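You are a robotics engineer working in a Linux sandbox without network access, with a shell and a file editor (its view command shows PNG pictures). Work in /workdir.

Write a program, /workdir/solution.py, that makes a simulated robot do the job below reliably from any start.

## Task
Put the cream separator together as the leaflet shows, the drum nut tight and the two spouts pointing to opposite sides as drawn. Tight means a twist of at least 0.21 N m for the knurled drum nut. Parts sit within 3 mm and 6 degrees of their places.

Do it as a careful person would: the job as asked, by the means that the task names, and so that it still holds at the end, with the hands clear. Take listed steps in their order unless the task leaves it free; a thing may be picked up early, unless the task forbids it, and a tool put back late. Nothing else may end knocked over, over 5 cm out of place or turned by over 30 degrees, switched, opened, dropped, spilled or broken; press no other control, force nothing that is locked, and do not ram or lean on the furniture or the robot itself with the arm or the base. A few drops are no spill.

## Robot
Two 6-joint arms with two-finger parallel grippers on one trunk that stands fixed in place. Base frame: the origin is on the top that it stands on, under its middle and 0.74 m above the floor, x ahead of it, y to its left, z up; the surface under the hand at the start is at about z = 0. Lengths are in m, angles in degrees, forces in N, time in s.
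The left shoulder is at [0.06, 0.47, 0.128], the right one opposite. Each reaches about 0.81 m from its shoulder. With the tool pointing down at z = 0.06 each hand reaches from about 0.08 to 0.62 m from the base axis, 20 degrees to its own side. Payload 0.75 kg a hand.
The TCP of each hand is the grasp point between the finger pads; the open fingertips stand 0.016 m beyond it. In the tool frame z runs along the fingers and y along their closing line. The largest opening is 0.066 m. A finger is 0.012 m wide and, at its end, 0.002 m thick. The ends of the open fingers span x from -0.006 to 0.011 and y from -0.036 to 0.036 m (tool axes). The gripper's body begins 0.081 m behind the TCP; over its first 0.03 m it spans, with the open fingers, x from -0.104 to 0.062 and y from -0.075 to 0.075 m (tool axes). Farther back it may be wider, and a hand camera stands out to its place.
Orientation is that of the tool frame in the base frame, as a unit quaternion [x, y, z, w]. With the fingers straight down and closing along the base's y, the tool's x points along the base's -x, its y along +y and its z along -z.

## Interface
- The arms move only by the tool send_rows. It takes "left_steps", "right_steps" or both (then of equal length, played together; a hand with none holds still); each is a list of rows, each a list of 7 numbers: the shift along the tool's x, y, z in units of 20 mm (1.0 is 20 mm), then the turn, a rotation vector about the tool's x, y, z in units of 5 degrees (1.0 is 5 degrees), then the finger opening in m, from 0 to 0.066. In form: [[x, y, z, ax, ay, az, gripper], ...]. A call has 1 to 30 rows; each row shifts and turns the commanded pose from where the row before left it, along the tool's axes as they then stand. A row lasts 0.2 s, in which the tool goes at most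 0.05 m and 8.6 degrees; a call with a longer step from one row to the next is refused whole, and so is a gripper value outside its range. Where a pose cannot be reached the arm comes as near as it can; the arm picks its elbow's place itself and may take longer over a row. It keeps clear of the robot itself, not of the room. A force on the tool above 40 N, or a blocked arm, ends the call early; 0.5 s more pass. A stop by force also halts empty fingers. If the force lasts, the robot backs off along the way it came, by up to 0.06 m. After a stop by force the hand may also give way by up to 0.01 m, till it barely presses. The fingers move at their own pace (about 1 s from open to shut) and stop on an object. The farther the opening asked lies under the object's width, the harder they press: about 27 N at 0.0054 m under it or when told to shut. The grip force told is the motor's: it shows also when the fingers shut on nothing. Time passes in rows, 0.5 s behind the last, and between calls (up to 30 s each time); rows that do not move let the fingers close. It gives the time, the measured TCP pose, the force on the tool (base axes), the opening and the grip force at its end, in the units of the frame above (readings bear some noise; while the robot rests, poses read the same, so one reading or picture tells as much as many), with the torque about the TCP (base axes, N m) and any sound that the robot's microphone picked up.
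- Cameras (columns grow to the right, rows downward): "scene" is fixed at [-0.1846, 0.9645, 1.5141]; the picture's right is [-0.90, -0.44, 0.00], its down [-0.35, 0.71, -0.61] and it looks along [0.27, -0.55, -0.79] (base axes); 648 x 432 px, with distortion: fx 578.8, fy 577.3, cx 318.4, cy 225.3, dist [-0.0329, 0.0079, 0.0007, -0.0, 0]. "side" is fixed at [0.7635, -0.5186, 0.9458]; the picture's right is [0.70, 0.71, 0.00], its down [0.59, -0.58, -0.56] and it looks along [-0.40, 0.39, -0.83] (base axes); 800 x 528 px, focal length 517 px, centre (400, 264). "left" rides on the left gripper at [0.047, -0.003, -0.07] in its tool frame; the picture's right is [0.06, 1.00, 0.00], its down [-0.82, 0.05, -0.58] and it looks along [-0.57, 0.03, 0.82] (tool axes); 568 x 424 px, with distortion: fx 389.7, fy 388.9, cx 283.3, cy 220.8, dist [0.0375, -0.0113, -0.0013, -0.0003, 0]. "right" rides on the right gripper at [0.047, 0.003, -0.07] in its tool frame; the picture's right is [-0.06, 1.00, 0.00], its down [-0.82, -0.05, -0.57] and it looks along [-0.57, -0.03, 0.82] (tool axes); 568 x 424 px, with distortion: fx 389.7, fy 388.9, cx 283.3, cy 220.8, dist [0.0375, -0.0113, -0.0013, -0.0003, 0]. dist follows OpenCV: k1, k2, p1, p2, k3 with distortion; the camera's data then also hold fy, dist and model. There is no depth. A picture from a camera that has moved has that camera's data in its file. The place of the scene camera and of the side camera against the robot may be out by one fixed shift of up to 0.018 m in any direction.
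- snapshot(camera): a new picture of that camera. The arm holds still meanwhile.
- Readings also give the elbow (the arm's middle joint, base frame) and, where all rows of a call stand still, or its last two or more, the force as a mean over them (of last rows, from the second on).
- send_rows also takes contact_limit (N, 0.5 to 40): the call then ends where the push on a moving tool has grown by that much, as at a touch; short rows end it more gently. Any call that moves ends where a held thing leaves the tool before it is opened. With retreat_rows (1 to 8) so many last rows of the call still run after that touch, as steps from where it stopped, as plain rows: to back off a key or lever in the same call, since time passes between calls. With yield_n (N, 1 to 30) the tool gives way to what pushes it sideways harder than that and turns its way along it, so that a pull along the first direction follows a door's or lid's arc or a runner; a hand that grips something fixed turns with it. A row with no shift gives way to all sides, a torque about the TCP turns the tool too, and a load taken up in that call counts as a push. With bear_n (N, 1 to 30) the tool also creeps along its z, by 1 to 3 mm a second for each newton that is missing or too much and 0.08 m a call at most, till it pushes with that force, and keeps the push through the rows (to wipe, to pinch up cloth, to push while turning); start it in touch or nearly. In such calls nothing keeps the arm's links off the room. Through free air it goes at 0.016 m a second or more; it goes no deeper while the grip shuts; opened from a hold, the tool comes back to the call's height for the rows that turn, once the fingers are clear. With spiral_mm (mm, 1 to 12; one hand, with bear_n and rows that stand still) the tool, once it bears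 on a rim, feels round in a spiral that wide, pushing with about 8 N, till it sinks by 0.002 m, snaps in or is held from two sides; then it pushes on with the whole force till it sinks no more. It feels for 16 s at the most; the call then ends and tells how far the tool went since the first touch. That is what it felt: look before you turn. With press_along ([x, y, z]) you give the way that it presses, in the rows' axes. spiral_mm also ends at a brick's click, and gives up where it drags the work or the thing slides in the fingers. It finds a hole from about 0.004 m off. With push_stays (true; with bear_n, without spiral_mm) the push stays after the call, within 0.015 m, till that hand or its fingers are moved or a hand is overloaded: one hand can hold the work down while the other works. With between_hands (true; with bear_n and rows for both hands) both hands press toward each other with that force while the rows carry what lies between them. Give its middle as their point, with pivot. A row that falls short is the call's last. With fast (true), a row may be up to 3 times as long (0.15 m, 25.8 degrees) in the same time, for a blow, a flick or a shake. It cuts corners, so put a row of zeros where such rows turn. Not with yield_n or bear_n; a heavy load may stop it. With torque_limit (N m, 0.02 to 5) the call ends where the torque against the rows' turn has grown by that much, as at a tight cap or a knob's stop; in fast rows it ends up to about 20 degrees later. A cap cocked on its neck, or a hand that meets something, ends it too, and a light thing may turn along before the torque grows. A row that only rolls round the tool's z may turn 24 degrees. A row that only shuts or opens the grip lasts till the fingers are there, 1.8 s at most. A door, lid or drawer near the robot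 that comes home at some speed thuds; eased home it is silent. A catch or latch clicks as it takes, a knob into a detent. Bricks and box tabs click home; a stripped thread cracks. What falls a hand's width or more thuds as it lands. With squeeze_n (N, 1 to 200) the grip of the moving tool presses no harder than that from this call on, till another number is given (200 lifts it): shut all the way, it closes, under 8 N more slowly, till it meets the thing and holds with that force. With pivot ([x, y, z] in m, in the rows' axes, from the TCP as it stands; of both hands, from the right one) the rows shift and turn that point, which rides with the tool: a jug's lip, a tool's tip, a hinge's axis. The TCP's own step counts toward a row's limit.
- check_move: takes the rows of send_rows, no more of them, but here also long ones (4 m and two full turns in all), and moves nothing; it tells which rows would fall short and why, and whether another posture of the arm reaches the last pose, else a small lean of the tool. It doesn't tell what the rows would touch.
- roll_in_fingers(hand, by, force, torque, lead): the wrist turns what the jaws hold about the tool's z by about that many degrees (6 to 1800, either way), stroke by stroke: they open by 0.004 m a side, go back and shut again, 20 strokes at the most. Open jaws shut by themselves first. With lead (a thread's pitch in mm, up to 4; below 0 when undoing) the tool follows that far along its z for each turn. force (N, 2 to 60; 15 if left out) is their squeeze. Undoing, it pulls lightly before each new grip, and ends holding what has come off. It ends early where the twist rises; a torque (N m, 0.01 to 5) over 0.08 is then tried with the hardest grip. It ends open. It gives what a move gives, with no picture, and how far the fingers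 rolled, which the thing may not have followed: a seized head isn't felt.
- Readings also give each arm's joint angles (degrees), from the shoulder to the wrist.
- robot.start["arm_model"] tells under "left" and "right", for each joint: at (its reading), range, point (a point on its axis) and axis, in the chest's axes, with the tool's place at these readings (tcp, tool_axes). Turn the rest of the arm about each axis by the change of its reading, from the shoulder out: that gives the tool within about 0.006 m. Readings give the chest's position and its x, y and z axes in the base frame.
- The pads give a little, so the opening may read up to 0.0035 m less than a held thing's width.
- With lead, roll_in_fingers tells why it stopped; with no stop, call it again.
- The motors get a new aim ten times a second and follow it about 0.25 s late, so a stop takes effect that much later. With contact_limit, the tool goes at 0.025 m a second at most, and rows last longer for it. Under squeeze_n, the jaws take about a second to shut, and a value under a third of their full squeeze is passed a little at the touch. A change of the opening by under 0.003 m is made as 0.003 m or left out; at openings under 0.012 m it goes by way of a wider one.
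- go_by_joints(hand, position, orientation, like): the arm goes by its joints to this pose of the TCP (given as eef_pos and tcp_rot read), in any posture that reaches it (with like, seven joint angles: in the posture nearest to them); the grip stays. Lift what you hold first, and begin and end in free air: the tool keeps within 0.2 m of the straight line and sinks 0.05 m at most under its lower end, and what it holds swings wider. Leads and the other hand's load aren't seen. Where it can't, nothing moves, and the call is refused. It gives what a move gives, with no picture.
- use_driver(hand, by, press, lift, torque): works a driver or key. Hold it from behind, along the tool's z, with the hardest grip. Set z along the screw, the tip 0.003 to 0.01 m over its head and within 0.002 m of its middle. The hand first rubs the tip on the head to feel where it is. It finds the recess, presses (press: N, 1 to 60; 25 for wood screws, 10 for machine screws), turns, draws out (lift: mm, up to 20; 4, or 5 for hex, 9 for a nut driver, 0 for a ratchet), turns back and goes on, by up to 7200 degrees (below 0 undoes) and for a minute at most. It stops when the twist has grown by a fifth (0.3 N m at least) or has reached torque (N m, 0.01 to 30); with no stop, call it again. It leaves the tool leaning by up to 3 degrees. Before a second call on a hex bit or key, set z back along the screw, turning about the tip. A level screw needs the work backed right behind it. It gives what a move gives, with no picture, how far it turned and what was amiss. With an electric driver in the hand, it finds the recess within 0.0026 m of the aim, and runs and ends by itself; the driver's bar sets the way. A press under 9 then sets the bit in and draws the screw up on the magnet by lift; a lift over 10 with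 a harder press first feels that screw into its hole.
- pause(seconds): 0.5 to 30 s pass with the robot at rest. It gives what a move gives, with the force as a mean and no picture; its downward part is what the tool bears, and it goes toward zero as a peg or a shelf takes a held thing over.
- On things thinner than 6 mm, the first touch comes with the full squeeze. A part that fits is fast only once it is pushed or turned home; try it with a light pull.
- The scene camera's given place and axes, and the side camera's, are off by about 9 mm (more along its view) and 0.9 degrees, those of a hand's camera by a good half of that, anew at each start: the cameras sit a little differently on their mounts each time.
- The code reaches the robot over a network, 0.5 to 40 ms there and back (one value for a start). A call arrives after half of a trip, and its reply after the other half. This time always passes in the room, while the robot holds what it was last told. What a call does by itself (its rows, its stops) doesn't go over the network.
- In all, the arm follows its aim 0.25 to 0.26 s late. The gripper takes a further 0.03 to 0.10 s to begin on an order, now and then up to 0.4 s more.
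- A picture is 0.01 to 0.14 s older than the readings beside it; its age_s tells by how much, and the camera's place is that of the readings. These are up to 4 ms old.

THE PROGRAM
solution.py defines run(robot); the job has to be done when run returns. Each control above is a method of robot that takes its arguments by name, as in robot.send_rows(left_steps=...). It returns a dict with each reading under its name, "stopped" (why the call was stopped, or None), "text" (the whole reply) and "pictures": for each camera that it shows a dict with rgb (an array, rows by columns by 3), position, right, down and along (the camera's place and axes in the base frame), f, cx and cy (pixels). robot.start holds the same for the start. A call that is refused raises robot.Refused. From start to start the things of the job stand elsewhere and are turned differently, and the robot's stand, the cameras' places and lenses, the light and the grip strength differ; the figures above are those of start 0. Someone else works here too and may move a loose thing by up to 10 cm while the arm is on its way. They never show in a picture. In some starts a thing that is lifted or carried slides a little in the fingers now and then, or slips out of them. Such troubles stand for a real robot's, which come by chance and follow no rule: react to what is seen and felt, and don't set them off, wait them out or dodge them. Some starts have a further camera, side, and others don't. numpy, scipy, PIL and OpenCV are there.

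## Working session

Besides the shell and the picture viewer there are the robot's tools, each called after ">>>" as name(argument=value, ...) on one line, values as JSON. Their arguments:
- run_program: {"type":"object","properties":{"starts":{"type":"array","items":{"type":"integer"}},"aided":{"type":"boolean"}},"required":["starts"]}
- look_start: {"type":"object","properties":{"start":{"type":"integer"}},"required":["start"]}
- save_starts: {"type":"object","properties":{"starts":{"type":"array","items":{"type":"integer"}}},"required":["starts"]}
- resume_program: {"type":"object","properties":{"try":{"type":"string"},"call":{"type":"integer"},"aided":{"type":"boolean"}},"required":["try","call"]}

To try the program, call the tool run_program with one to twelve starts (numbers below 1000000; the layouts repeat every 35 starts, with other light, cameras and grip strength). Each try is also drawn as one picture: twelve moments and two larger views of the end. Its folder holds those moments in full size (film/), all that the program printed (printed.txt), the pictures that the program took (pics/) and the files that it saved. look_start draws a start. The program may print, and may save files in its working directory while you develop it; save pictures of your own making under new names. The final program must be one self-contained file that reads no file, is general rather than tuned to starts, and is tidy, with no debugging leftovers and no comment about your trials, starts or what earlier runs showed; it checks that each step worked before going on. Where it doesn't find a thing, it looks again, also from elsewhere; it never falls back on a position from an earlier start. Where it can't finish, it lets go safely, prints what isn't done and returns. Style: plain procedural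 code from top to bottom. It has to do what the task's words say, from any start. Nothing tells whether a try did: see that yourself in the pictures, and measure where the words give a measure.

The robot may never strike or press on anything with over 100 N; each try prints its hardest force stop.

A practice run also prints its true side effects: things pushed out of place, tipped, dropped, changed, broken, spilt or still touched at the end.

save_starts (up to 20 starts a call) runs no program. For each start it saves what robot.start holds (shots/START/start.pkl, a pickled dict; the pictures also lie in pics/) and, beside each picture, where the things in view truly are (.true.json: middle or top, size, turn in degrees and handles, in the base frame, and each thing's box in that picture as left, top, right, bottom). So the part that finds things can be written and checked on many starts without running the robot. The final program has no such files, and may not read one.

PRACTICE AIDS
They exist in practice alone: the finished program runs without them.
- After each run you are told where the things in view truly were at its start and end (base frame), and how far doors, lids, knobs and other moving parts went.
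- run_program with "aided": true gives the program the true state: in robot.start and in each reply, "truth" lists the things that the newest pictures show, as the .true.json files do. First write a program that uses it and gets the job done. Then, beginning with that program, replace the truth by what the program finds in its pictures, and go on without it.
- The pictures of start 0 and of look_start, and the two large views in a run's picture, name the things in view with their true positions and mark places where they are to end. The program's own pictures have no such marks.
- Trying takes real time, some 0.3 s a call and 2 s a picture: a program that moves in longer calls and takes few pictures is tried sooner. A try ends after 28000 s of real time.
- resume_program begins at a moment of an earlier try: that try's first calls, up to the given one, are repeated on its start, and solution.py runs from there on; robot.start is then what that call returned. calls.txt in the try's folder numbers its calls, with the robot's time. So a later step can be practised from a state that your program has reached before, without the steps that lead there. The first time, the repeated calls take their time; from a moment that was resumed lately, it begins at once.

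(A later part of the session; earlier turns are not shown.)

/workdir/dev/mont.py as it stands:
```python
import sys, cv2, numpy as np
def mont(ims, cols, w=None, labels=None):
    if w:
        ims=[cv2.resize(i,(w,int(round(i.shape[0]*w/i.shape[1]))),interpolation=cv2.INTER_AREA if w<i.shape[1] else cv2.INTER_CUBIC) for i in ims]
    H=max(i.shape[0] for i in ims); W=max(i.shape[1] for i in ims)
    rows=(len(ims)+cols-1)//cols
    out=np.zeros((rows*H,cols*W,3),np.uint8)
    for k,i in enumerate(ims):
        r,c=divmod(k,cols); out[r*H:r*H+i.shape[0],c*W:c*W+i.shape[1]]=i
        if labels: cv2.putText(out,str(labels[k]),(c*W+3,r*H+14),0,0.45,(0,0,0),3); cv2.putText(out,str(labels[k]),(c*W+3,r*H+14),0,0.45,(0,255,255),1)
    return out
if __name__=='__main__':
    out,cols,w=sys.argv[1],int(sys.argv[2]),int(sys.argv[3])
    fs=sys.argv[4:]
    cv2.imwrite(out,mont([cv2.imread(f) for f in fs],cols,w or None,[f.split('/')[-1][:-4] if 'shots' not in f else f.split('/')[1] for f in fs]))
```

```bash
cd /workdir && cat src/70_handling.py | head -420
```

```text
# ---------------------------------------------------------------------------------------------
# Handling the parts

def part(name, mate, seat, entry, tips, width, opening, squeeze, wall=0.0, drop=0.0, yaw=None, stroke=0.0,
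         feel=False):
    """A step of the leaflet. The part is centred on its mate and ends at the height seat; entry
    above that it begins to be guided, and drop above that it is let go. The fingertips take it
    at the height tips of the part: across its middle, or by its wall at this radius. It ends
    turned by yaw against the base, and the hand has to be able to turn it by stroke there.
    With feel, the grip and the mate are firm enough to feel for the way in."""
    return Record(**locals())


STEPS = [
    part("bottom", "base", 67, 13, tips=50, width=14, opening=40, squeeze=200, stroke=90 * DEG, feel=True),
    part("seal", "bottom", 88, 3.5, tips=2.5, width=3.7, opening=16, squeeze=8, wall=28.1, drop=4.8),
    part("distributor", "bottom", 91, 76, tips=44, width=20.2, opening=44, squeeze=20, feel=True),
    *[part("disc", "distributor", 95 + 3.5 * k, 37.5 - 3.5 * k, tips=-5.5, width=51, opening=64, squeeze=14,
           drop=8.5 - 0.2 * k) for k in range(8)],
    part("top disc", "distributor", 123, 9, tips=17, width=27.6, opening=46, squeeze=20, feel=True),
    part("hood", "bottom", 92, 18, tips=56, width=36.2, opening=54, squeeze=25, feel=True),
    part("nut", "hood", 154.4, 12.6, tips=6, width=32, opening=48, squeeze=200, drop=8.6, stroke=100 * DEG),
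    part("skim spout", "base", 65, 7, tips=57.5, width=7.6, opening=24, squeeze=200, wall=47.3, yaw=90 * DEG),
    part("cream spout", "skim spout", 125, 7, tips=43.5, width=7.6, opening=24, squeeze=200, wall=47.3,
         yaw=-90 * DEG),
    part("chamber", "cream spout", 171, 7, tips=22, width=4.2, opening=22, squeeze=200, wall=49),
    part("float", "chamber", 183, 8, tips=15, width=16, opening=34, squeeze=15),
    part("bowl", "chamber", 203, 7, tips=48, width=3.7, opening=24, squeeze=200, wall=84.1),
    part("tap", "bowl", 213, 18.5, tips=70, width=22, opening=44, squeeze=200),
]
RIM_GRIPS = {                          # for parts that cannot be taken from their top
    "top disc": dict(tips=-5.5, width=51, opening=64),
    "hood": dict(tips=-2, width=3.8, opening=22, wall=29.1),
    "float": dict(tips=-0.5, width=40, opening=56),
}
HAND_TILTS = -46 * DEG, 62 * DEG       # beyond these the hand's body comes lower than the fingers
TIGHT = 0.21                           # N m
WRIST_FRICTION = 0.05                  # N m, which the twist's reading has on top
PITCH = 1.5
CLEAR = 14.0                           # how much higher the fingers leave a part than they come to it


def mate_of(w, step):
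    return next(thing for thing in [w.base] + w.stack if thing.name == step.mate)


def seat_of(w, step, yaw, height=0.0):
    """The pose of a part at this height above its place."""
    return frame([*mate_of(w, step).pose[:2, 3], step.seat + height], turn(yaw * Z))


def hover_height(w, step):
    """How far above its place a part is clear of the machine."""
    reach = SHAPES[step.name].radius + 10
    top = max(thing.pose[2, 3] + z for thing in [w.base] + w.stack for r, z in thing.shape.profile if r < reach)
    return max(top - step.seat, step.entry) + 22


def grip_on(step, yaw, tilt, side):
    """The tool's pose in the frame of the part. Tilted fingers meet it a little behind their
    tips. On the seal the hand leans outward, to clear the drum's stem."""
    axes = turn(-5 * DEG * side * (step.name == "seal") * X) @ pointing(0, tilt)
    tips = np.array([(6 if step.wall else 3) * np.sin(tilt), side * step.wall, step.tips])
    return frame(rotation=turn(yaw * Z)) @ frame(tips - axes @ TIPS, axes)


def rise_of(step, thing=None):
    """From how far away the fingers come straight to a part."""
    form, lean = SHAPES[step.name], 0.0 if thing is None else lean_of(thing.pose)
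    return (form.height - step.tips if lean < 120 * DEG else max(step.tips, 5)) + 10 + 20 * np.sin(lean)


def shortfall(thing, grip):
    """By how much what a part lies on keeps the fingertips from going as low as they should."""
    ground = lowest(thing.shape, thing.pose)
    return max(ground - carry(thing.pose @ grip, TIPS)[2], 0) if ground < 10 else 0.0


def way_out(step, thing, grip):
    """The way by which the fingers come to a part: from above, but to a wall along that."""
    return -np.sign(grip[2, 2]) * thing.pose[:3, 2] if step.wall else Z


def strain(arm, poses):
    """A cost for how near these poses are to the arm's limits."""
    path = [joints_for(arm, pose) for pose in poses]
    if any(q is None or joint_room(arm, q) < 4 * DEG for q in path):
        return np.inf
    _, _, elbow, roll, bend, spin = np.array(path).T / DEG
    return np.max(np.maximum(52 - elbow, 0) ** 2 / 100 + np.maximum(elbow - 150, 0) ** 2 / 25
                  + np.maximum(28 - bend, 0) ** 2 / 100 + (roll / 70) ** 2 + (spin / 120) ** 2)


def crowding(w, arm, poses, openings, *but):
    """A cost for how near the hand comes to things at these poses and openings."""
    cloud = np.vstack([hand_points(opening, False) for opening in openings])
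    gap = room(w, arm, [joints_for(arm, pose) for pose in poses], cloud, *but).min()
    return (16 / gap) ** 2 if gap > 2 else np.inf


def taking(arm, step, thing, yaw, tilt, side):
    """A way to take a part. It costs more the more the hand leans, above all along its closing line,
    and if it is like one that has failed."""
    grip = grip_on(step, yaw, tilt, side)
    short = shortfall(thing, grip)
    pose = raised(thing.pose @ grip, short)
    poses = [pose, moved(pose, way_out(step, thing, grip) * max(rise_of(step, thing), 35))]
    cost = np.inf if pose[2, 2] > -0.2 else (strain(arm, poses) + ((np.pi - lean_of(pose)) / (34 * DEG)) ** 2
                                             + (tilt / (34 * DEG)) ** 2 + (pose[2, 1] / 0.1) ** 2)
    cost += 8 * sum(arm is other and np.abs(pose - old)[:3, :3].max() < 0.4 for other, old in thing.tried)
    return Record(arm=arm, step=step, yaw=yaw, tilt=tilt, grip=grip, short=short, poses=poses, cost=cost, crowding=None)


def placing(w, arm, step, yaw, tilt, side):
    """A way to put a part in its place."""
    hover = max(hover_height(w, step), step.drop + rise_of(step) + CLEAR)
    poses = [seat_of(w, step, swing, height) @ grip_on(step, yaw, tilt, side)
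             for swing in {-step.stroke / 2, 0, step.stroke / 2} for height in (step.drop, hover)]
    return Record(yaw=yaw, poses=poses, cost=strain(arm, poses), crowding=None)


def pick_crowding(w, thing, pick, aside):
    """A cost for how near the hand comes to things when it takes a part, that part included."""
    step, (pose, away) = pick.step, pick.poses
    fingers = carry(pose, hand_points(step.opening, False))
    closed = carry(pose, hand_points(step.width + 4))
    if (gaps_to(thing, np.vstack([fingers, fingers + 10 * unit((away - pose)[:3, 3])])).min() <= 1
            or (aside and gaps_to(thing, closed).min() == 0)):
        return np.inf
    return crowding(w, pick.arm, pick.poses, (step.opening, step.width), thing)


def cheapest_plan(w, thing, options):
    """A plan from the best of these pairs of a way to take a part and a way to place it, if any."""
    best = (np.inf, None, None)
    for cost, pick, place in sorted([(pick.cost + place.cost + 0.5 * (pick.arm is not w.working), pick, place)
                                     for pick, place in options], key=lambda option: option[0]):
        if cost >= best[0]:
            break
        if pick.crowding is None:
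            pick.crowding = pick_crowding(w, thing, pick, not place.poses)
        if place.crowding is None:
            place.crowding = crowding(w, pick.arm, place.poses, [pick.step.width + 9], thing)
        best = min(best, (cost + pick.crowding + place.crowding, pick, place), key=lambda option: option[0])
    cost, pick, place = best
    return pick and Record(step=pick.step, thing=thing, arm=pick.arm, tilt=pick.tilt, grip=pick.grip, cost=cost,
                           tries=0, aside=not place.poses, place_yaw=place.yaw, seat_yaw=place.yaw - pick.yaw)


def plan_step(w, step, thing):
    """The hand and the grip that suit both taking a part and putting it in its place."""
    options = []
    for arm in w.arms.values():
        yaws = bearing_of(arm, w.base.pose[:3, 3]) + span(70, 10) * DEG
        for tilt, side in grid(np.arange(0, 50, 7) * DEG, (-1, 1) if step.wall else [0]):
            places = [placing(w, arm, step, yaw, tilt, side) for yaw in yaws]
            if step.yaw is None:
                picks = [taking(arm, step, thing, yaw, tilt, side)
                         for yaw in span(180, 90 if thing.turned else 15) * DEG]
                options += [(pick, place) for pick in picks for place in places]
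            else:
                options += [(taking(arm, step, thing, place.yaw - step.yaw - yaw_of(w.base.pose), tilt, side), place)
                            for place in places]
    return cheapest_plan(w, thing, [(pick, place) for pick, place in options if pick.short < 2.5])


def plan_aside(w, thing):
    """The hand and the grip that suit taking a part to another spot, if possible so as to stand it up."""
    usual, options = next(step for step in STEPS if step.name == thing.name), []
    for changes in filter(None, (vars(usual), RIM_GRIPS.get(thing.name))):
        for tilt in span(175, 7) * DEG:
            step = Record(**{**vars(usual), **changes})
            step.tips += 5.5 * (1 - np.cos(tilt))
            left = abs(tilt - np.clip(tilt, *HAND_TILTS))
            anywhere = Record(yaw=0.0, poses=[], cost=left / (1.5 * DEG), crowding=0.0)
            options += [(taking(arm, step, thing, yaw, tilt, side), anywhere) for arm in w.arms.values()
                        for yaw, side in grid(span(170, 10) * DEG, (-1, 1) if step.wall else [0])]
    return cheapest_plan(w, thing, options)


def read_yaw(w, thing, view=None):
    """Finds which way a spout points, with further pictures if this one does not show it."""
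    if view and find_yaw(w, thing, [view]):
        return
    arm = take_turn(w, min(w.arms.values(), key=lambda arm: length(thing.pose[:3, 3] - SHOULDER[arm.hand])))
    for swing in np.array([0, 60, -60]) * DEG:
        view = study(w, look_closely(w, arm, thing, bearing_of(arm, thing.pose[:3, 3]) + swing, 0, back=90), thing)
        if find_yaw(w, thing, [view]):
            return
    raise Mishap(f"the channel of the {thing.name} is not seen")


def next_plan(w, step):
    """How to get on with a step: by fetching a part for it, or else by first standing that part, or
    one that is in its way, at another spot."""
    def laid_out():
        return [thing for thing in present(w) if thing.state in ("standing", "loose") and thing.name != "holder"]

    if step.name in missing(w):
        find_again(w, step.name, 3 if any(thing.name == step.name for thing in laid_out()) else 30)
    parts = sorted([thing for thing in laid_out() if thing.name == step.name],
                   key=lambda thing: (thing.state != "loose", thing.misses, -min(thing.hits, 1.5), thing.pose[0, 3]))
    if not parts:
        raise Mishap(f"the {step.name} is not found")
    for thing in parts:
        if step.yaw is not None and not thing.turned:
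            read_yaw(w, thing)
        plan = plan_step(w, step, thing) or (thing.state == "loose" and plan_aside(w, thing))
        if plan:
            return plan
    for thing in sorted(laid_out(), key=lambda thing: length((thing.pose - parts[0].pose)[:2, 3]))[1:4]:
        without = Record(**{**vars(w), "things": present(w, thing)})
        plan = plan_step(without, step, parts[0]) and plan_aside(w, thing)
        if plan:
            return plan
    plan = plan_aside(w, parts[0])
    if not plan:
        raise Mishap(f"the {step.name} is out of reach")
    return plan


def measure_anew(w, view, thing):
    """Studies a close view of a thing. Tells whether the thing is there."""
    sighting, form = sighting_of(study(w, view, thing), thing), thing.shape
    if thing.state == "loose":
        fit = locate(view, form, thing.pose, 5, present(w, thing))
        if convincing(view, form, fit, 0.45):
            thing.pose = aligned(thing.pose, grounded(view, form, fit.pose))
        return convincing(view, form, fit, 0.45)
    if sighting and sighting.trust < 0.3:
        former, seen = make_thing(thing.name, thing.pose.copy(), "gone"), view.pose @ sighting.pose
        lies = thing.state == "standing" and (abs(seen[2, 3] - form.rest) > 5 or lean_of(seen) > 6 * DEG)
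        for other in w.views if lies else w.views[:-1]:
            if sighting_of(other, thing):
                sighting_of(other, thing).thing = former
        calibrate(w, 3)
        if lies:
            thing.pose, thing.state = aligned(thing.pose, grounded(view, form, seen)), "loose"
    return sighting is not None


def grip_spread(arm, shift, spin):
    """The covariance of a hold that is unsure by a shift at the fingertips and a turn about them."""
    lever = np.eye(6)
    lever[:3, 3:] = np.cross(np.eye(3), arm.hold[:3, 3] - TIPS).T
    return lever @ spread(shift, spin) @ lever.T


def gripping(arm, step):
    """Whether the fingers have closed on something as wide as the part."""
    return max(step.width - 4.5, 0.45) < arm.width < step.width + 5


def check_grip(arm, step):
    if not gripping(arm, step):
        raise Mishap(f"the {step.name} is not in the fingers")


def reach_for(w, arm, thing, grip):
    """Brings the open fingers down around a part. As they may touch something there, the arm
    does not keep what it learns about its trailing."""
    short, trail = shortfall(thing, grip), arm.trail.copy()
    pose = raised(thing.pose @ grip, short)
    try:
        glide(w, arm, pose, 5)
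        if tool_pose(arm)[2, 3] > pose[2, 3] + 7:
            raise Mishap(f"the fingers came down on the {thing.name}")
        settle(w, arm, pose, TIPS, 1.0, 1.0 + short, 3)
        if short > 2.5:
            press_down(w, arm, rows=5, bear_n=2)
    finally:
        arm.trail = trail


def pick_up(w, plan):
    """Fetches a part by this plan."""
    arm, step, thing, w.plan = take_turn(w, plan.arm), plan.step, plan.thing, plan
    thing.tried.append((arm, thing.pose @ plan.grip))
    if w.measured is not arm and not plan.aside:
        measure_anew(w, look_closely(w, arm, mate_of(w, step), plan.place_yaw, plan.tilt), mate_of(w, step))
        w.measured = arm
    (x, y, z), planned = -(thing.pose @ plan.grip)[:3, 0], thing.pose.copy()
    view = look_closely(w, arm, thing, np.arctan2(y, x), max(np.arcsin(z), 0))
    if not measure_anew(w, view, thing):
        forget(w, thing)
        study(w, view)
        raise Mishap(f"the {step.name} is not where it was")
    if step.yaw is not None and lean_of(thing.pose) < 45 * DEG:
        find_yaw(w, thing, [view])
    if length(turn_between(planned, thing.pose)) > 8 * DEG:
        thing.tried.clear()
        raise Mishap(f"the {step.name} has been turned")
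    arm.opening, start = step.opening, run_up(arm, thing.pose @ plan.grip, TIPS, shortfall(thing, plan.grip))
    travel(w, arm, moved(start, way_out(step, thing, plan.grip) * rise_of(step, thing)))
    if not measure_anew(w, snapshot(w, arm), thing):
        thing.misses += 1
        raise Mishap(f"the {step.name} is not where it was")
    reach_for(w, arm, thing, plan.grip)
    hold = invert(tool_pose(arm)) @ thing.pose
    set_fingers(w, arm, 0, step.squeeze)
    check_grip(arm, step)
    forget(w, thing)
    arm.held = make_thing(step.name, thing.pose.copy(), "held")
    arm.hold = moved(hold, Y * (invert(plan.grip) - hold)[1, 3])
    arm.unsure = grip_spread(arm, 0.6, np.array([3 if step.wall else 1, 1.5, 1]) * DEG)
    w.things.append(arm.held)
    lift(w, arm, step, 28)


def over_machine(w, arm):
    return length((tool_pose(arm) @ arm.hold - w.base.pose)[:2, 3]) < 20


def lift(w, arm, step, height):
    """Lifts the held part straight up; over the machine, until it is clear of it."""
    if over_machine(w, arm):
        height = hover_height(w, step) - height_above(arm, step)
    rise(w, arm, tool_pose(arm), height)


def measure_hold(w, arm, step, view, known=False):
    """Refines how the part sits in the hand, from a view of either hand; unless that is about
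    known, the part may have swung far. Tells whether it shows."""
    thing, tool = arm.held, tool_pose(arm)
    form, expected, others = thing.shape, tool @ arm.hold, present(w, arm.held)
    fit = locate(view, form, expected, 3, others)
    if not known and not convincing(view, form, fit, 0.85):
        sideways = span(8 if step.wall else 0, 4)
        swung = [tool @ turned_about(arm.hold, TIPS, swing) for swing in grid(sideways, span(28, 4), sideways) * DEG]
        fit = best_fit(view, form, fit, swung, sight_shifts(view, expected, 7, 7), others)
    if not convincing(view, form, fit, 0.45):
        return False
    thing.pose, sighting = fit.pose, make_sighting(view, thing, fit)
    study(w, view, None if w.plan.aside else mate_of(w, step))
    camera, weight = invert(tool_pose(arm)) @ view.pose, sighting.weight
    if view.arm is not arm:
        weight = loosened(weight, sighting.pose[:3, 3], 0.3, 0.025)
        arm.unsure = arm.unsure + grip_spread(arm, 0.7, 0.0)
    seen, axes = camera @ sighting.pose, np.kron(np.eye(2), camera[:3, :3])
    weight = axes @ weight @ axes.T
    gap = np.r_[(seen - arm.hold)[:3, 3], np.cross(arm.hold[:3, 2], seen[:3, 2])]
    slid = grip_spread(arm, np.array([4, 0.4, 4]), np.array([10, 10, 10] if step.wall else [3, 10, 3]) * DEG)
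    for unsure in (arm.unsure + grip_spread(arm, 0.2, 0.3 * DEG), arm.unsure + slid):
        gain = np.linalg.solve(np.eye(6) + weight @ unsure, weight)
        if gap @ gain @ gap < 20:
            break
    change = unsure @ gain @ gap
    arm.hold, arm.unsure = moved(arm.hold, change[:3], change[3:]), unsure - unsure @ gain @ unsure
    thing.pose = tool_pose(arm) @ arm.hold
    return True


def look_from_aside(w, arm, step):
    """Has the other hand look at the held part, and tells whether it shows. That also shows how
    the drum bottom's square hub is turned."""
    other, thing, hub, seen = other_arm(w, arm), arm.held, step.name == "bottom" and not w.plan.aside, False
    thing.pose = tool_pose(arm) @ arm.hold
    try:
        for swing in np.array([0, 30, -30] if hub else [0]) * DEG:
            view = look_closely(w, other, thing, bearing_of(other, thing.pose[:3, 3]) + swing, 56 * DEG, 0.1,
                                0 if hub else 70)
            seen, before = measure_hold(w, arm, step, view), yaw_of(thing.pose)
            if seen and hub and find_yaw(w, thing, [view]):
                arm.hold = invert(tool_pose(arm)) @ thing.pose
                square = yaw_of(w.base.pose)
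                turned = w.plan.seat_yaw + yaw_of(thing.pose) - before
                w.plan.seat_yaw = square + np.round((turned - square) / (90 * DEG)) * 90 * DEG
                break
    except Mishap:
        pass
    park(w, other)
    return seen


def holding_at(w, arm, step, height):
    """The tool's pose that has the held part upright at this height above its place."""
    return seat_of(w, step, w.plan.seat_yaw, height) @ invert(arm.hold)


def height_above(arm, step):
    """How far the held part is above its place."""
    return carry(tool_pose(arm), arm.hold[:3, 3])[2] - step.seat


def count_as_fallen(w, arm, step):
    """The seal hangs aslant in the fingers and is carried so. Takes for its hold the level pose
    that it will fall into about its lowest point."""
    lowest = carry(arm.hold, step.wall * unit(local(arm.hold, TIPS) * [1, 1, 0]))
    arm.hold = turned_about(arm.hold, lowest, np.cross(arm.hold[:3, 2], w.plan.grip[2, :3]))


def hold_at(w, arm, step, pose):
    """Brings the held part to a pose in free air and measures how it sits in the hand. The hand's
    own camera sees little of a large part, so the other hand looks at that first. Tells whether
    the part shows."""
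    known = False
    for attempt in range(3):
        travel(w, arm, pose @ invert(arm.hold))
        check_grip(arm, step)
        if attempt == 0 and arm.held.shape.radius > 45:
            known = look_from_aside(w, arm, step)
        if not (measure_hold(w, arm, step, snapshot(w, arm), known) or known or look_from_aside(w, arm, step)):
            return False
        if step.name == "seal":
            count_as_fallen(w, arm, step)
        if step.name == "seal" or lean_of(invert(pose) @ arm.held.pose) < 2 * DEG:
            break
    return True


def bring(w, arm, step):
    """Brings the held part to just above where it begins to be guided."""
    hover = hover_height(w, step)
    if not hold_at(w, arm, step, seat_of(w, step, w.plan.seat_yaw, hover)):
        raise Mishap(f"the {step.name} is not seen in the hand")
    if step.name == "bottom" or (w.plan.tries > 1 and step.name != "seal"):
        look_from_aside(w, arm, step)
    over, entry = holding_at(w, arm, step, hover - 10), holding_at(w, arm, step, step.entry + 3)
```

```bash
cd /workdir && sed -n 421,800p src/70_handling.py; cat src/90_main.py
```

```text
    settle(w, arm, over, arm.hold[:3, 3], 2.0, 5.0, 4)
    start = run_up(arm, entry, arm.hold[:3, 3], 9)
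    drive(w, arm, straight_path(arm, tool_pose(arm), start, 10) + straight_path(arm, start, entry, 3.5))
    settle(w, arm, entry, arm.hold[:3, 3], 0.5, 2.0)


def lower(w, arm, start, way):
    """Lowers the arm's aim by so much from this pose."""
    drive(w, arm, straight_path(arm, start, raised(start, -way), 3.5 + way / 12), False)


def press_down(w, arm, rows, **options):
    """Lets the hand sink until it bears lightly on what is under it."""
    send_poses(w, arm, [arm.command] * rows, press_along=(-tool_pose(arm)[2, :3]).tolist(), **options)


def put_in(w, arm, step):
    """Lowers the part in short stages, so that it does not press hard where it catches, and feels
    for the way in where it does. Tells whether it gets down."""
    end, aim = step.drop or -1.5, holding_at(w, arm, step, step.entry + 3)
    presses = [dict(rows=5, bear_n=2)] + [dict(rows=2, bear_n=5, spiral_mm=3)] * step.feel
    for stop in [stop for stop in (*(step.entry - np.array([4.5, 11, 17.5])), 6) if stop > end + 2.5] + [end]:
        way, enough = height_above(arm, step) - stop, max(stop, 0) + (3.5 if stop == step.drop else 2.3)
        if way > 1.5:
            lower(w, arm, aim, way)
            aim = raised(aim, -way)
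        for options in presses:
            check_grip(arm, step)
            if height_above(arm, step) > enough:
                press_down(w, arm, **options)
                aim = frame(tool_pose(arm)[:3, 3], aim[:3, :3])
        if height_above(arm, step) > enough:
            return False
    if step.name in ("bottom", "tap"):
        measure_hold(w, arm, step, snapshot(w, arm))
    return height_above(arm, step) < max(step.drop, 0) + 4


def swing(w, arm, step, grip, height, start, end):
    """Turns the hand about the machine's axis from one angle to another, the way that the thread
    leads from this height."""
    angles = start + (end - start) * eased(int(abs(end - start) / (7.8 * DEG) + 2.2))
    path = [joints_for(arm, seat_of(w, step, w.plan.seat_yaw + angle,
                                    height + PITCH * (angle - start) / (360 * DEG)) @ grip) for angle in angles]
    if any(q is None for q in path):
        raise Mishap("a turn is out of reach")
    drive(w, arm, path, arm.opening > 0)


def turn_nut(w, arm, step, height, stages):
    """One stroke on the nut, in so many stages. Gives the highest twist that is felt after one."""
    angles, twist = np.linspace(step.stroke / 2, -step.stroke / 2, stages + 1), 0.0
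    set_fingers(w, arm, 0, step.squeeze)
    for start, end in zip(angles, angles[1:]):
        swing(w, arm, step, w.plan.grip, height + PITCH * (start - angles[0]) / (360 * DEG), start, end)
        twist = max(twist, (-arm.twist - WRIST_FRICTION) / np.cos(w.plan.tilt))
        if twist > 1.4 * TIGHT:
            break
    set_fingers(w, arm, step.opening)
    renew_aim(w, arm)
    swing(w, arm, step, w.plan.grip, height - 0.5, end, angles[0])
    return twist


def screw_down(w, arm, step, nut):
    """Turns the nut on, stroke by stroke, until it sits on the hood and is tight. The fingers
    slip over its knurl before they can harm the thread."""
    def around(height):
        return seat_of(w, step, w.plan.seat_yaw + step.stroke / 2, height) @ w.plan.grip

    heights, twists, arm.opening = [nut.pose[2, 3] - step.seat], [0.0], step.opening
    travel(w, arm, around(heights[0] + rise_of(step)))
    glide(w, arm, around(heights[0]), 5)
    while max(twists) < 1.4 * TIGHT and sum(twist > 1.05 * TIGHT for twist in twists) < 3:
        settle(w, arm, around(heights[-1]), TIPS, 1.8, 1.5, 3)
        heights.append(measure_height(w, arm, step, nut, heights[-1]))
        if len(heights) > 9 and heights[-1] > heights[-9] - 1:
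            w.placed = None if heights[-1] > step.drop else nut
            raise Mishap("the nut does not get tight")
        stuck = len(heights) > 5 and heights[-1] > heights[-5] - 0.6
        twists.append(turn_nut(w, arm, step, heights[-1], 14 if heights[-1] < 0.9 or stuck else 1))
    height = measure_height(w, arm, step, nut, heights[-1])
    glide(w, arm, around(height + rise_of(step) + CLEAR), 7)
    if height > 2.5:
        raise Mishap("the nut is tight before it is down")
    nut.pose, nut.state = seat_of(w, step, 0, height), "seated"


def measure_height(w, arm, step, thing, height):
    """How far the part between the open fingers is above its place."""
    view, thing.pose = snapshot(w, arm), seat_of(w, step, w.plan.seat_yaw, height)
    study(w, view)
    fit = locate(view, thing.shape, thing.pose, 3)
    if not convincing(view, thing.shape, fit, 0.45):
        if height > step.drop:
            forget(w, thing)
            w.placed = None
        raise Mishap(f"the {step.name} is not seen")
    thing.pose = aligned(thing.pose, fit.pose)
    return fit.pose[2, 3] - step.seat


def let_go(w, arm, step):
    """Opens the fingers and lifts them off the part."""
    thing, pose = arm.held, tool_pose(arm)
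    thing.pose, thing.state, arm.held = pose @ arm.hold, "loose", None
    set_fingers(w, arm, min(step.width + (9 if step.wall else 14), WIDE))
    rise(w, arm, pose, rise_of(step) + CLEAR, True)
    return thing


def free_gaps(w, places):
    """How far these places on the table are from all that stands or lies there, the rack included."""
    free = np.ones(((TABLE[1] - TABLE[0]) / 4).astype(int)[::-1], np.uint8)
    for thing in present(w, w.working.held) + w.fixtures:
        hull = cv2.convexHull(((carry(thing.pose, shape_points(thing.shape))[:, :2] - TABLE[0]) / 4).astype(np.int32))
        on_rack = thing.name == "peg" or ("disc" in thing.name and thing.state == "standing")
        cv2.polylines(cv2.fillConvexPoly(free, hull, 0), [hull], True, 0, 20 if on_rack or thing.name == "seal" else 1)
    columns, rows = np.clip((places[..., :2] - TABLE[0]) / 4, 0, np.array(free.shape[::-1]) - 1).astype(int).T
    return 4 * cv2.distanceTransform(free, cv2.DIST_L2, 5)[rows, columns].T


def free_spots(w, thing, stances):
    """The best poses in which to leave a part in one of these stances, each with its cost: on the
    table or, for a disc, on a bare peg."""
    spots = CELLS[(CELLS[:, 0] < w.leaflet.pose[0, 3] - 60) & (length(CELLS - MIDDLE) < 360)] * [1, 1, 0]
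    points, yaws, found = shape_points(thing.shape), span(170, 20) * DEG, []
    points = np.vstack([points[::len(points) // 60 + 1], points[:8]])
    for awkward, stance in stances:
        poses = [frame(rotation=turn(yaw * Z)) @ stance for yaw in yaws]
        gaps = free_gaps(w, np.array([carry(pose, points) + spots[:, None] for pose in poses])).min(2)
        for pose, gap in zip(poses, gaps):
            costs = awkward + (40 / np.maximum(gap, 1)) ** 2 + (length(spots - MIDDLE) / 150) ** 2
            found += [(costs[index], moved(pose, spots[index])) for index in np.argsort(costs)[:20] if gap[index] > 8]
    for peg in w.fixtures if "disc" in thing.name else []:
        if peg.name == "peg" and not any(overlap(peg, other) for other in present(w, thing)):
            found += [(0.0, moved(peg.pose, Z * thing.shape.rest, yaw * Z)) for yaw in yaws]
    return found


def release_stances(arm):
    """How the held part can be let go over the table, each with a cost: upright, leaning so little
    that it rights itself, or at least less than before. The hand stays clear of the table."""
    form, found = arm.held.shape, []
    tipping = 0.92 * np.arctan2(form.profile[0, 0], 0.45 * form.height)
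    for lean in span(176, 4) * DEG:
        stance = frame(rotation=turn(lean * unit(arm.hold[1, :3] * [1, 1, 0])))
        stance = raised(stance, -lowest(form, stance))
        tool = stance @ invert(arm.hold)
        fall = max(7 - carry(tool, hand_points(arm.width + 14, False))[:, 2].min(), -carry(tool, TIPS)[2], 0)
        cost = 0 if lean == 0 else 12 + 25 * abs(lean) / tipping if abs(lean) < tipping else 130 + 45 * abs(lean)
        if tool[2, 2] < -0.25 and fall < 25:
            found.append((cost + fall ** 2 / 6, raised(stance, fall)))
    return sorted(found, key=lambda entry: entry[0])[:10]


def put_down(w, arm):
    """Sets the held part down at a free spot, a spout turned the way that it is to point. Unless
    it is left upright, it has to be found anew."""
    step, ways = w.plan.step, []
    for cost, spot in free_spots(w, arm.held, release_stances(arm)):
        askew = 0.0 if step.yaw is None else min(abs(wrap(yaw_of(spot) - step.yaw)) / (20 * DEG), 4)
        pose = spot @ invert(arm.hold)
        ways.append((arm, cost + askew ** 2, [raised(pose, rise_of(step) + CLEAR), pose, pose]))
    spot = easiest(w, ways, step.width + 14)[1][-1] @ arm.hold
    stands = hold_at(w, arm, step, raised(spot, 35)) and lean_of(spot) < DEG and spot[2, 3] < arm.held.shape.rest + 7
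    glide(w, arm, raised(spot @ invert(arm.hold), 3), 5)
    if stands:
        press_down(w, arm, rows=5, bear_n=2)
    thing = let_go(w, arm, step)
    thing.pose, thing.turned = spot, step.yaw is not None
    if not stands:
        forget(w, thing)


def look_at_seat(w, arm, step, thing, swing=0.0):
    """Measures a part that was let go on the machine. Gives a sighting if it is seen there."""
    form, others = thing.shape, present(w, thing)
    seat = thing.pose = seat_of(w, step, w.plan.seat_yaw)
    view = look_closely(w, arm, thing, w.plan.place_yaw + swing, min(w.plan.tilt, 20 * DEG))
    study(w, view, mate_of(w, step))
    fit, w.measured = locate(view, form, seat, 3, others), arm
    if not convincing(view, form, fit, 0.6):
        poses = [moved(seat, height * Z, (x * DEG, y * DEG, 0))
                 for x, y, height in grid(span(24, 6), span(24, 6), np.arange(0, step.entry + 8, 10))]
        fit = best_fit(view, form, fit, poses, sight_shifts(view, seat, 8, 6), others)
    if not convincing(view, form, fit, 0.45) or (step.name == "disc" and fit.pose[2, 3] < step.seat - 2.3):
        return None
    thing.pose = aligned(seat, fit.pose)
    return make_sighting(view, thing, fit)


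def astray(w, step, thing):
    """By what angle a spout points beside where the leaflet wants it."""
    return wrap(yaw_of(thing.pose) - yaw_of(w.base.pose) - step.yaw)


def in_place(w, step, thing):
    """Whether a part is on its seat."""
    miss = (thing.pose - seat_of(w, step, 0))[:3, 3]
    if step.name == "seal":
        return length(miss[:2]) < 1.1 and lean_of(thing.pose) < 2.5 * DEG
    return length(miss[:2]) < 3 and abs(miss[2]) < 2.5 and lean_of(thing.pose) < 4 * DEG


def easiest(w, ways, opening, *but):
    """Of these ways, each an arm, a cost and the poses that it passes, the arm and poses that suit
    best. The last pose is the one that touches a part."""
    best = (np.inf, None, None)
    for arm, cost, poses in sorted(ways, key=lambda way: way[1]):
        if cost < best[0]:
            cost += strain(arm, poses)
        if cost < best[0]:
            best = min(best, (cost + crowding(w, arm, poses[:-1], [opening], *but), arm, poses), key=lambda way: way[0])
    if best[1] is None:
        raise Mishap("a part cannot be put right")
    return take_turn(w, best[1]), best[2]


def push_to_middle(w, step, thing):
    """Pushes the seal off the step that it rides on, with the slanted back of a finger."""
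    x, y = (thing.pose - seat_of(w, step, 0))[:2, 3]
    outside, ways = 39 + np.hypot(x, y), []
    for tilt, side, askew in grid((35 * DEG, 42 * DEG, 49 * DEG), (-1, 1), span(30, 15) * DEG):
        axes, yaw = pointing(0, tilt), np.arctan2(y, x) - side * 90 * DEG + askew
        poses = [seat_of(w, step, yaw) @ frame([0, side * radius, height] - axes @ (12.4, -side * 9.3, -2), axes)
                 for radius, height in ((outside, 24), (outside, 4), (27.5, 4))]
        ways += [(arm, (askew / (12 * DEG)) ** 2, poses) for arm in w.arms.values()]
    arm, (over, beside, inside) = easiest(w, ways, 0, thing)
    set_fingers(w, arm, 0, 10)
    travel(w, arm, over)
    glide(w, arm, beside, 6)
    glide(w, arm, inside, 3, False)
    glide(w, arm, beside, 6, False)
    glide(w, arm, over, 6)
    park(w, arm)


def point_spout(w, step, thing):
    """Looks along a spout's channel and, while it points astray, leads it round between the fingers."""
    for _ in range(6):
        before, ways = thing.pose.copy(), []
        for tilt, askew in grid(np.arange(35, 66, 10) * DEG, span(20, 20) * DEG):
            axes = pointing(np.pi + askew, tilt)
            poses = [before @ frame([97, 0, thing.shape.box[0, 2] + 2] - axes @ (TIPS + back * Z), axes)
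                     for back in (110, 45, 0, 0)]
            ways += [(arm, (askew / (12 * DEG)) ** 2, poses) for arm in w.arms.values()]
        arm, (far, near, astride, _) = easiest(w, ways, WIDE, thing)
        arm.opening = WIDE
        travel(w, arm, far)
        read_yaw(w, thing, study(w, snapshot(w, arm)))
        if abs(astray(w, step, thing)) < 2.5 * DEG:
            return
        found, spin = wrap(yaw_of(thing.pose) - yaw_of(before)), -np.clip(astray(w, step, thing), -15 * DEG, 15 * DEG)
        if abs(found) < 15 * DEG and arm is w.working:
            travel(w, arm, turned_about(near, before[:3, 3], found * Z))
            glide(w, arm, turned_about(astride, before[:3, 3], found * Z), 6)
            set_fingers(w, arm, 21 if abs(astride[:3, 1] @ before[:3, 0]) < 0.1 else 27, 10)
            glide(w, arm, turned_about(astride, before[:3, 3], (found + spin) * Z), 2, False)
            set_fingers(w, arm, WIDE)
            glide(w, arm, turned_about(near, before[:3, 3], (found + spin) * Z), 8)
            thing.pose = moved(thing.pose, spin=spin * Z)
    raise Mishap(f"the {step.name} points astray")


def check_seat(w, step, thing):
    """Looks at a part that was let go, from another side too if it seems out of its place."""
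    for swing in np.array([0, 0, 0, 0, 0] if step.name == "seal" else [0, 40]) * DEG:
        sighting = look_at_seat(w, w.working, step, thing, swing)
        view = w.views[-1]
        if sighting and step.yaw is not None:
            read_yaw(w, thing, view)
        if sighting and in_place(w, step, thing):
            thing.pose, thing.state = frame(thing.pose[:3, 3], turn(yaw_of(thing.pose) * Z)), "seated"
            view.sightings.append(sighting)
            calibrate(w)
            if step.yaw is not None and abs(astray(w, step, thing)) > 3.5 * DEG:
                point_spout(w, step, thing)
            return
        if sighting and step.name == "seal":
            push_to_middle(w, step, thing)
    thing.turned, w.placed = step.yaw is not None, None
    if not sighting:
        forget(w, thing)
    raise Mishap(f"the {step.name} does not sit in its place")


def back_off(w):
    """After a mishap, lifts the working hand clear, with its part if it still has one. A part that
    has slipped out over the machine is looked for in its place first."""
    arm, step = w.working, w.plan.step
    if arm.held and not gripping(arm, step):
        arm.held.pose = tool_pose(arm) @ arm.hold
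        if over_machine(w, arm) and not w.plan.aside:
            w.placed = arm.held
        else:
            forget(w, arm.held)
            arm.held = None
    if arm.held and arm.held is w.placed:
        let_go(w, arm, step)
    elif arm.held:
        lift(w, arm, step, 10)
    elif arm.opening < WIDE:
        set_fingers(w, arm, max(arm.opening, step.opening))
        rise(w, arm, tool_pose(arm), rise_of(step))


def fetch(w, step):
    """Gets a part for this step into a hand. One that has not gone in at four tries is taken anew."""
    for _ in range(4):
        if not w.working.held:
            pick_up(w, next_plan(w, step))
        if not w.plan.aside and w.plan.tries < 4:
            return w.working
        put_down(w, w.working)
    raise Mishap(f"the {step.name} cannot be taken the right way")


def set_in(w, step):
    """Fetches a part and lets it go in its place, the nut at the start of its thread."""
    arm = fetch(w, step)
    w.plan.tries += 1
    bring(w, arm, step)
    if not put_in(w, arm, step):
        raise Mishap(f"the {step.name} does not go in")
    w.placed = arm.held
    if step.name == "nut":
        swing(w, arm, step, invert(arm.hold), height_above(arm, step) - 0.5, 0, -step.stroke / 2)
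    let_go(w, arm, step)


def do_step(w, step):
    """Puts a part in its place and checks that it sits there."""
    if not w.placed:
        set_in(w, step)
    if step.name == "nut":
        screw_down(w, w.working, step, w.placed)
    else:
        check_seat(w, step, w.placed)
    w.stack.append(w.placed)
    w.placed = None
    forget_pictures(w)


# ---------------------------------------------------------------------------------------------
# The job

def wake(robot):
    fixtures = [make_thing("pole", frame())] + [make_thing("arm foot", frame(place * [1, 1, 0]))
                                                for place in SHOULDER.values()]
    w = Record(robot=robot, arms={hand: make_arm(hand) for hand in HANDS}, working=None, things=[], views=[],
               fixtures=fixtures, floor=100.0, base=None, leaflet=None, last_seen={}, stack=[], plan=None,
               placed=None, measured=None)
    take_reading(w, robot.start)
    for hand, arm in w.arms.items():
        arm.command = read_pose(robot.start, hand)
        find_mount(arm, robot.start["pictures"][hand])
    return w


def persist(w, action, step):
    """Does something for a step of the leaflet, beginning anew after each mishap or broken fit."""
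    for attempt in range(14):
        try:
            if attempt and w.plan:
                back_off(w)
            return action(w, step)
        except (Mishap, ValueError, IndexError) as trouble:
            reason = str(trouble)
    raise Mishap(reason)


def check_spout(w, step):
    point_spout(w, step, next(thing for thing in w.stack if thing.name == step.name))


def clear_hands(w):
    """Sets down what a hand still holds and takes the hands aside."""
    arm = w.working
    for action in (lambda: w.plan and back_off(w), lambda: arm.held and put_down(w, arm), lambda: park(w, arm)):
        try:
            action()
        except Mishap as mishap:
            print(f"The {arm.hand} hand may not be clear: {mishap}.")


def run(robot):
    w = wake(robot)
    try:
        survey(w)
        for step in STEPS[len(w.stack):]:
            persist(w, do_step, step)
        for step in STEPS[:]:
            if step.yaw is not None:
                persist(w, check_spout, step)
        print("The cream separator is put together.")
    except Mishap as mishap:
        undone = dict.fromkeys(step.name for step in STEPS[len(w.stack):]) or ["the way the spouts point"]
        print(f"Stopped, since {mishap}. Not done: {', '.join(undone)}.")
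    if w.working:
        clear_hands(w)
```

```bash
cd /workdir && ls runs 2>/dev/null | tail -3; ls; cat dev/logs.py; cat dev/t18.py; cat dev/t20.py; cat dev/nt.sh
```

```text
024_start62
024_start64
024_start65
__pycache__
dev
pics
runs
shots
solution.py
src
start0
import sys; sys.path.insert(0,'/workdir'); sys.path.insert(0,'/workdir/dev')
import glob,pickle
exec(''.join(open(f).read() for f in sorted(glob.glob('/workdir/src/*.py'))))
np.set_printoptions(precision=2,suppress=True,linewidth=220)
def trace(f):
    L=pickle.load(open(f+'/log.pkl','rb')); cmd={}; out=[]
    for l in L:
        a=l['args']
        if l['r'] is None: continue
        if l['name']=='go_by_joints':
            h=a['hand']; cmd[h]=frame(np.array(a['position'])*1000,Rotation.from_quat(a['orientation']).as_matrix()); out.append(dict(n=l['n'],h=h,aims=[unchain(h,cmd[h])],q=read_joints(l['r'],h),r=l['r'],args=a))
        if l['name']=='send_rows':
            for h in HANDS:
                if h+'_steps' in a:
                    aims=[]
                    for r in a[h+'_steps']:
                        cmd[h]=cmd.get(h,read_pose(L[0]['r'],h))@frame(np.array(r[:3])*20,turn(np.array(r[3:6])*5*DEG)); aims.append(unchain(h,cmd[h]))
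                    out.append(dict(n=l['n'],h=h,aims=aims,q=read_joints(l['r'],h),r=l['r'],args=a))
    return out
import json,os,time
from mont import mont
def picture(f):
    j=json.load(open(f[:-4]+'.json')); j['rgb']=cv2.imread(f)[:,:,::-1].copy(); return j
def draw(view,fits=(),scale=1,mask=True):
    im=cv2.resize(view.rgb[:,:,::-1],None,fx=scale,fy=scale,interpolation=cv2.INTER_CUBIC)
    if mask:
        cs,_=cv2.findContours(view.covered,cv2.RETR_LIST,cv2.CHAIN_APPROX_NONE); cv2.polylines(im,[(c*scale).astype(np.int32) for c in cs],True,(255,0,255))
    for f in fits:
        px,label=f[0],f[1]; col=f[2] if len(f)>2 else (0,255,0)
        for p in px:
            u=((p+.5)*scale).astype(int)
            if 0<=u[0]<im.shape[1] and 0<=u[1]<im.shape[0]: im[u[1],u[0]]=col
        if len(px) and label: u=tuple((px.mean(0)*scale).astype(int).tolist()); cv2.putText(im,label,(u[0]-30,u[1]),0,.45,(0,0,0),3); cv2.putText(im,label,(u[0]-30,u[1]),0,.45,(0,255,255),1)
    return im
def load(f):
    n,w=pickle.load(open(f,'rb'))
    for t in w.things + w.fixtures: t.shape = SHAPES[t.name]; vars(t).setdefault('tried', [])
    vars(w).setdefault('last_seen', {}); vars(w).setdefault('leaflet', [t for t in w.fixtures if t.name == 'leaflet'][0])
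    return w
def revive(v,*runs):
    f=[f for f in (f'/workdir/runs/{run}/vw/{v.n:04d}.png' for run in runs) if os.path.exists(f)][0]
    v.rgb=cv2.imread(f)[:,:,::-1].copy(); v.light=v.directions=v.colours=None
    v.covered=finger_cover(v,Record(mount=v.arm.mount,width=getattr(v,'width',66))); return v
def zoom(view,items,scale=3,box=None):
    im=cv2.resize(view.rgb[:,:,::-1],None,fx=scale,fy=scale,interpolation=cv2.INTER_CUBIC)
    im=(255*(im/255.)**0.7).astype(np.uint8)
    for px,col in items:
        for p in px: cv2.circle(im,tuple((((p+.5)*scale-.5)*16).round().astype(int).tolist()),20,col,-1,cv2.LINE_AA,4)
    if box is None:
        a=np.vstack([px for px,_ in items]); box=np.r_[np.maximum(a.min(0)-25,0),a.max(0)+25]
    b=(np.array(box)*scale).astype(int); return im[b[1]:b[3],b[0]:b[2]]
"""two-view confirmation benchmark"""
import sys; sys.path.insert(0,'/workdir/dev')
from t15 import *
B2='43,57,59,disc 44,99,101,disc 45,56,58,disc 45,94,96,seal 45,175,177,tap 46,87,89,distributor 46,204,206,disc 47,61,63,disc 47,96,98,top_disc 47,118,120,top_disc 47,191,193,hood 47,243,245,bottom 48,104,106,disc 48,175,177,disc 48,230,232,bowl 49,95,97,tap 50,59,61,nut 50,65,67,nut 51,66,68,disc 52,76,78,hood 44,207,209,skim_spout 44,246,248,disc 51,119,121,cream_spout 63,238,240,seal 63,116,118,distributor 44,167,169,disc 45,130,132,disc 47,139,141,disc'.split()
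def two(spec):
    run,n,m,name=spec.split(','); name=name.replace('_',' '); w,view=prepare(run,n); close=prepare(run,m)[1]; form=SHAPES[name]; t=time.time()
    fits=fallen_fits(w,view,name); out=spec
    for pose in apart(form,[f.pose for f in fits if merit(f)>1.15],2):
        middle=carry(pose,Z*form.height/2)
        if not in_sight(close,project(close,middle[None]))[0]: out+=' unseen'; continue
        rivals=[locate(close,form,f.pose,11,present(w)) for f in fits if length((f.pose-pose)[:3,3])<2*form.radius]; more=fallen_fits(w,close,name,middle)
        p=confirmed_pose(w,name,(view,close),rivals+more); out+=f' first {pose[:3,3].round()} L{lean_of(pose)/DEG:.0f} close '+' '.join(f'{f.pose[:3,3].round()} L{lean_of(f.pose)/DEG:.0f} q{f.quality:.2f}' for f in more[:1])+' => '+('None' if p is None else f'{p[:3,3].round()} L{lean_of(p)/DEG:.0f} low{lowest(form,p):.0f}')
        if p is not None: break
    return out+f' {time.time()-t:.0f}s'
if __name__=='__main__':
    for t in Pool(2).imap(two,[b for b in B2 if not sys.argv[1:] or any(a in b for a in sys.argv[1:])],1): print(t,flush=True)
"""plans for the loose things of the drop practice"""
import sys; sys.path.insert(0,'/workdir/dev')
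import logs; from logs import *
logs.mate_of = lambda w, step: w.base
logs.hover_height = lambda w, step: max({'bottom': 80, 'seal': 167, 'distributor': 167, 'disc': 167, 'top disc': 167, 'hood': 167, 'nut': 167, 'skim spout': 168, 'cream spout': 168, 'chamber': 178, 'float': 190, 'bowl': 209, 'tap': 231}[step.name] - step.seat, step.entry) + 22
def put(w,arm,step):
    ways=[]; st=release_stances(arm)
    for cost, spot in free_spots(w, arm.held, st):
        askew = 0.0 if step.yaw is None else min(abs(wrap(yaw_of(spot) - step.yaw)) / (20 * DEG), 4)
        pose = spot @ invert(arm.hold)
        ways.append((arm, cost + askew ** 2, [raised(pose, rise_of(step) + CLEAR), pose, pose]))
    w.working=arm
    try: p=easiest(w, ways, step.width + 14)[1][-1]; s=p@arm.hold; return f'put {s[:3,3].round()} lean {lean_of(s)/DEG:.0f} hand {180-lean_of(p)/DEG:.0f} low {lowest(arm.held.shape,s):.0f} ({len(st)} stances {len(ways)} ways)'
    except Mishap: return f'NO PUT ({len(st)} stances {len(ways)} ways)'
for run in sys.argv[1:]:
    seen=[]
    for f in sorted(glob.glob(f'/workdir/runs/023_start{run}/ck/*.pkl')):
        w=load(f)
        if w.working.held:
            if 'mishap' in f or 'end' in f:
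                key=(w.working.held.name,'held')
                if key in seen: continue
                seen.append(key); t=time.process_time(); print(run,f[-16:],'HELD',w.working.held.name,put(w,w.working,w.plan.step),f'{time.process_time()-t:.1f}s')
            continue
        for th in present(w):
            key=(th.name,tuple((th.pose[:3,3]/15).round()))
            if th.state!='loose' or key in seen: continue
            seen.append(key); step=next(s for s in STEPS if s.name==th.name); t=time.process_time()
            if step.yaw is not None: th.turned=True
            p=plan_step(w,step,th) or plan_aside(w,th)
            s=f'{run} {f[-16:]} {th.name} {th.pose[:3,3].round()} lean {lean_of(th.pose)/DEG:.0f} low {lowest(th.shape,th.pose):.0f} -> '
            if not p: print(s,'NO PLAN',f'{time.process_time()-t:.1f}s'); continue
            s+=f'{p.arm.hand} {"aside" if p.aside else "direct"} tilt {p.tilt/DEG:.0f} w {p.step.width} cost {p.cost:.0f} {time.process_time()-t:.1f}s '
            if p.aside:
                t=time.process_time(); arm=p.arm; st=th.state; th.state='gone'; arm.held=make_thing(th.name,th.pose.copy(),'held'); arm.hold=invert(p.grip); arm.width=p.step.width
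                s+=put(w,arm,p.step)+f' {time.process_time()-t:.1f}s'; arm.held=None; th.state=st
            print(s)
#!/bin/bash
# usage: nt.sh run [from-call] [to-call]
awk -v a=${2:-0} -v b=${3:-99999} '$1>=a && $1<=b' /workdir/runs/$1/notes.txt | grep -E 'PLAN|SEAT|held|state|MISHAP|reply|pushed|PUT|NUT|POINTED|slow|FALLEN|yaw|SOUND|REFUSED|Error' | grep -v SURVEY | sed -E 's/\{.rows.: [0-9], //; s/ cpu .*//; s/ +/ /g; s/\[ /[/g; s/ \]/]/g; s/([0-9]\.[0-9])[0-9] /\1 /g; s/([0-9]\.[0-9])[0-9]\]/\1]/g; /swing/!s/ M \[.*//' | cut -c1-${W:-170}
```

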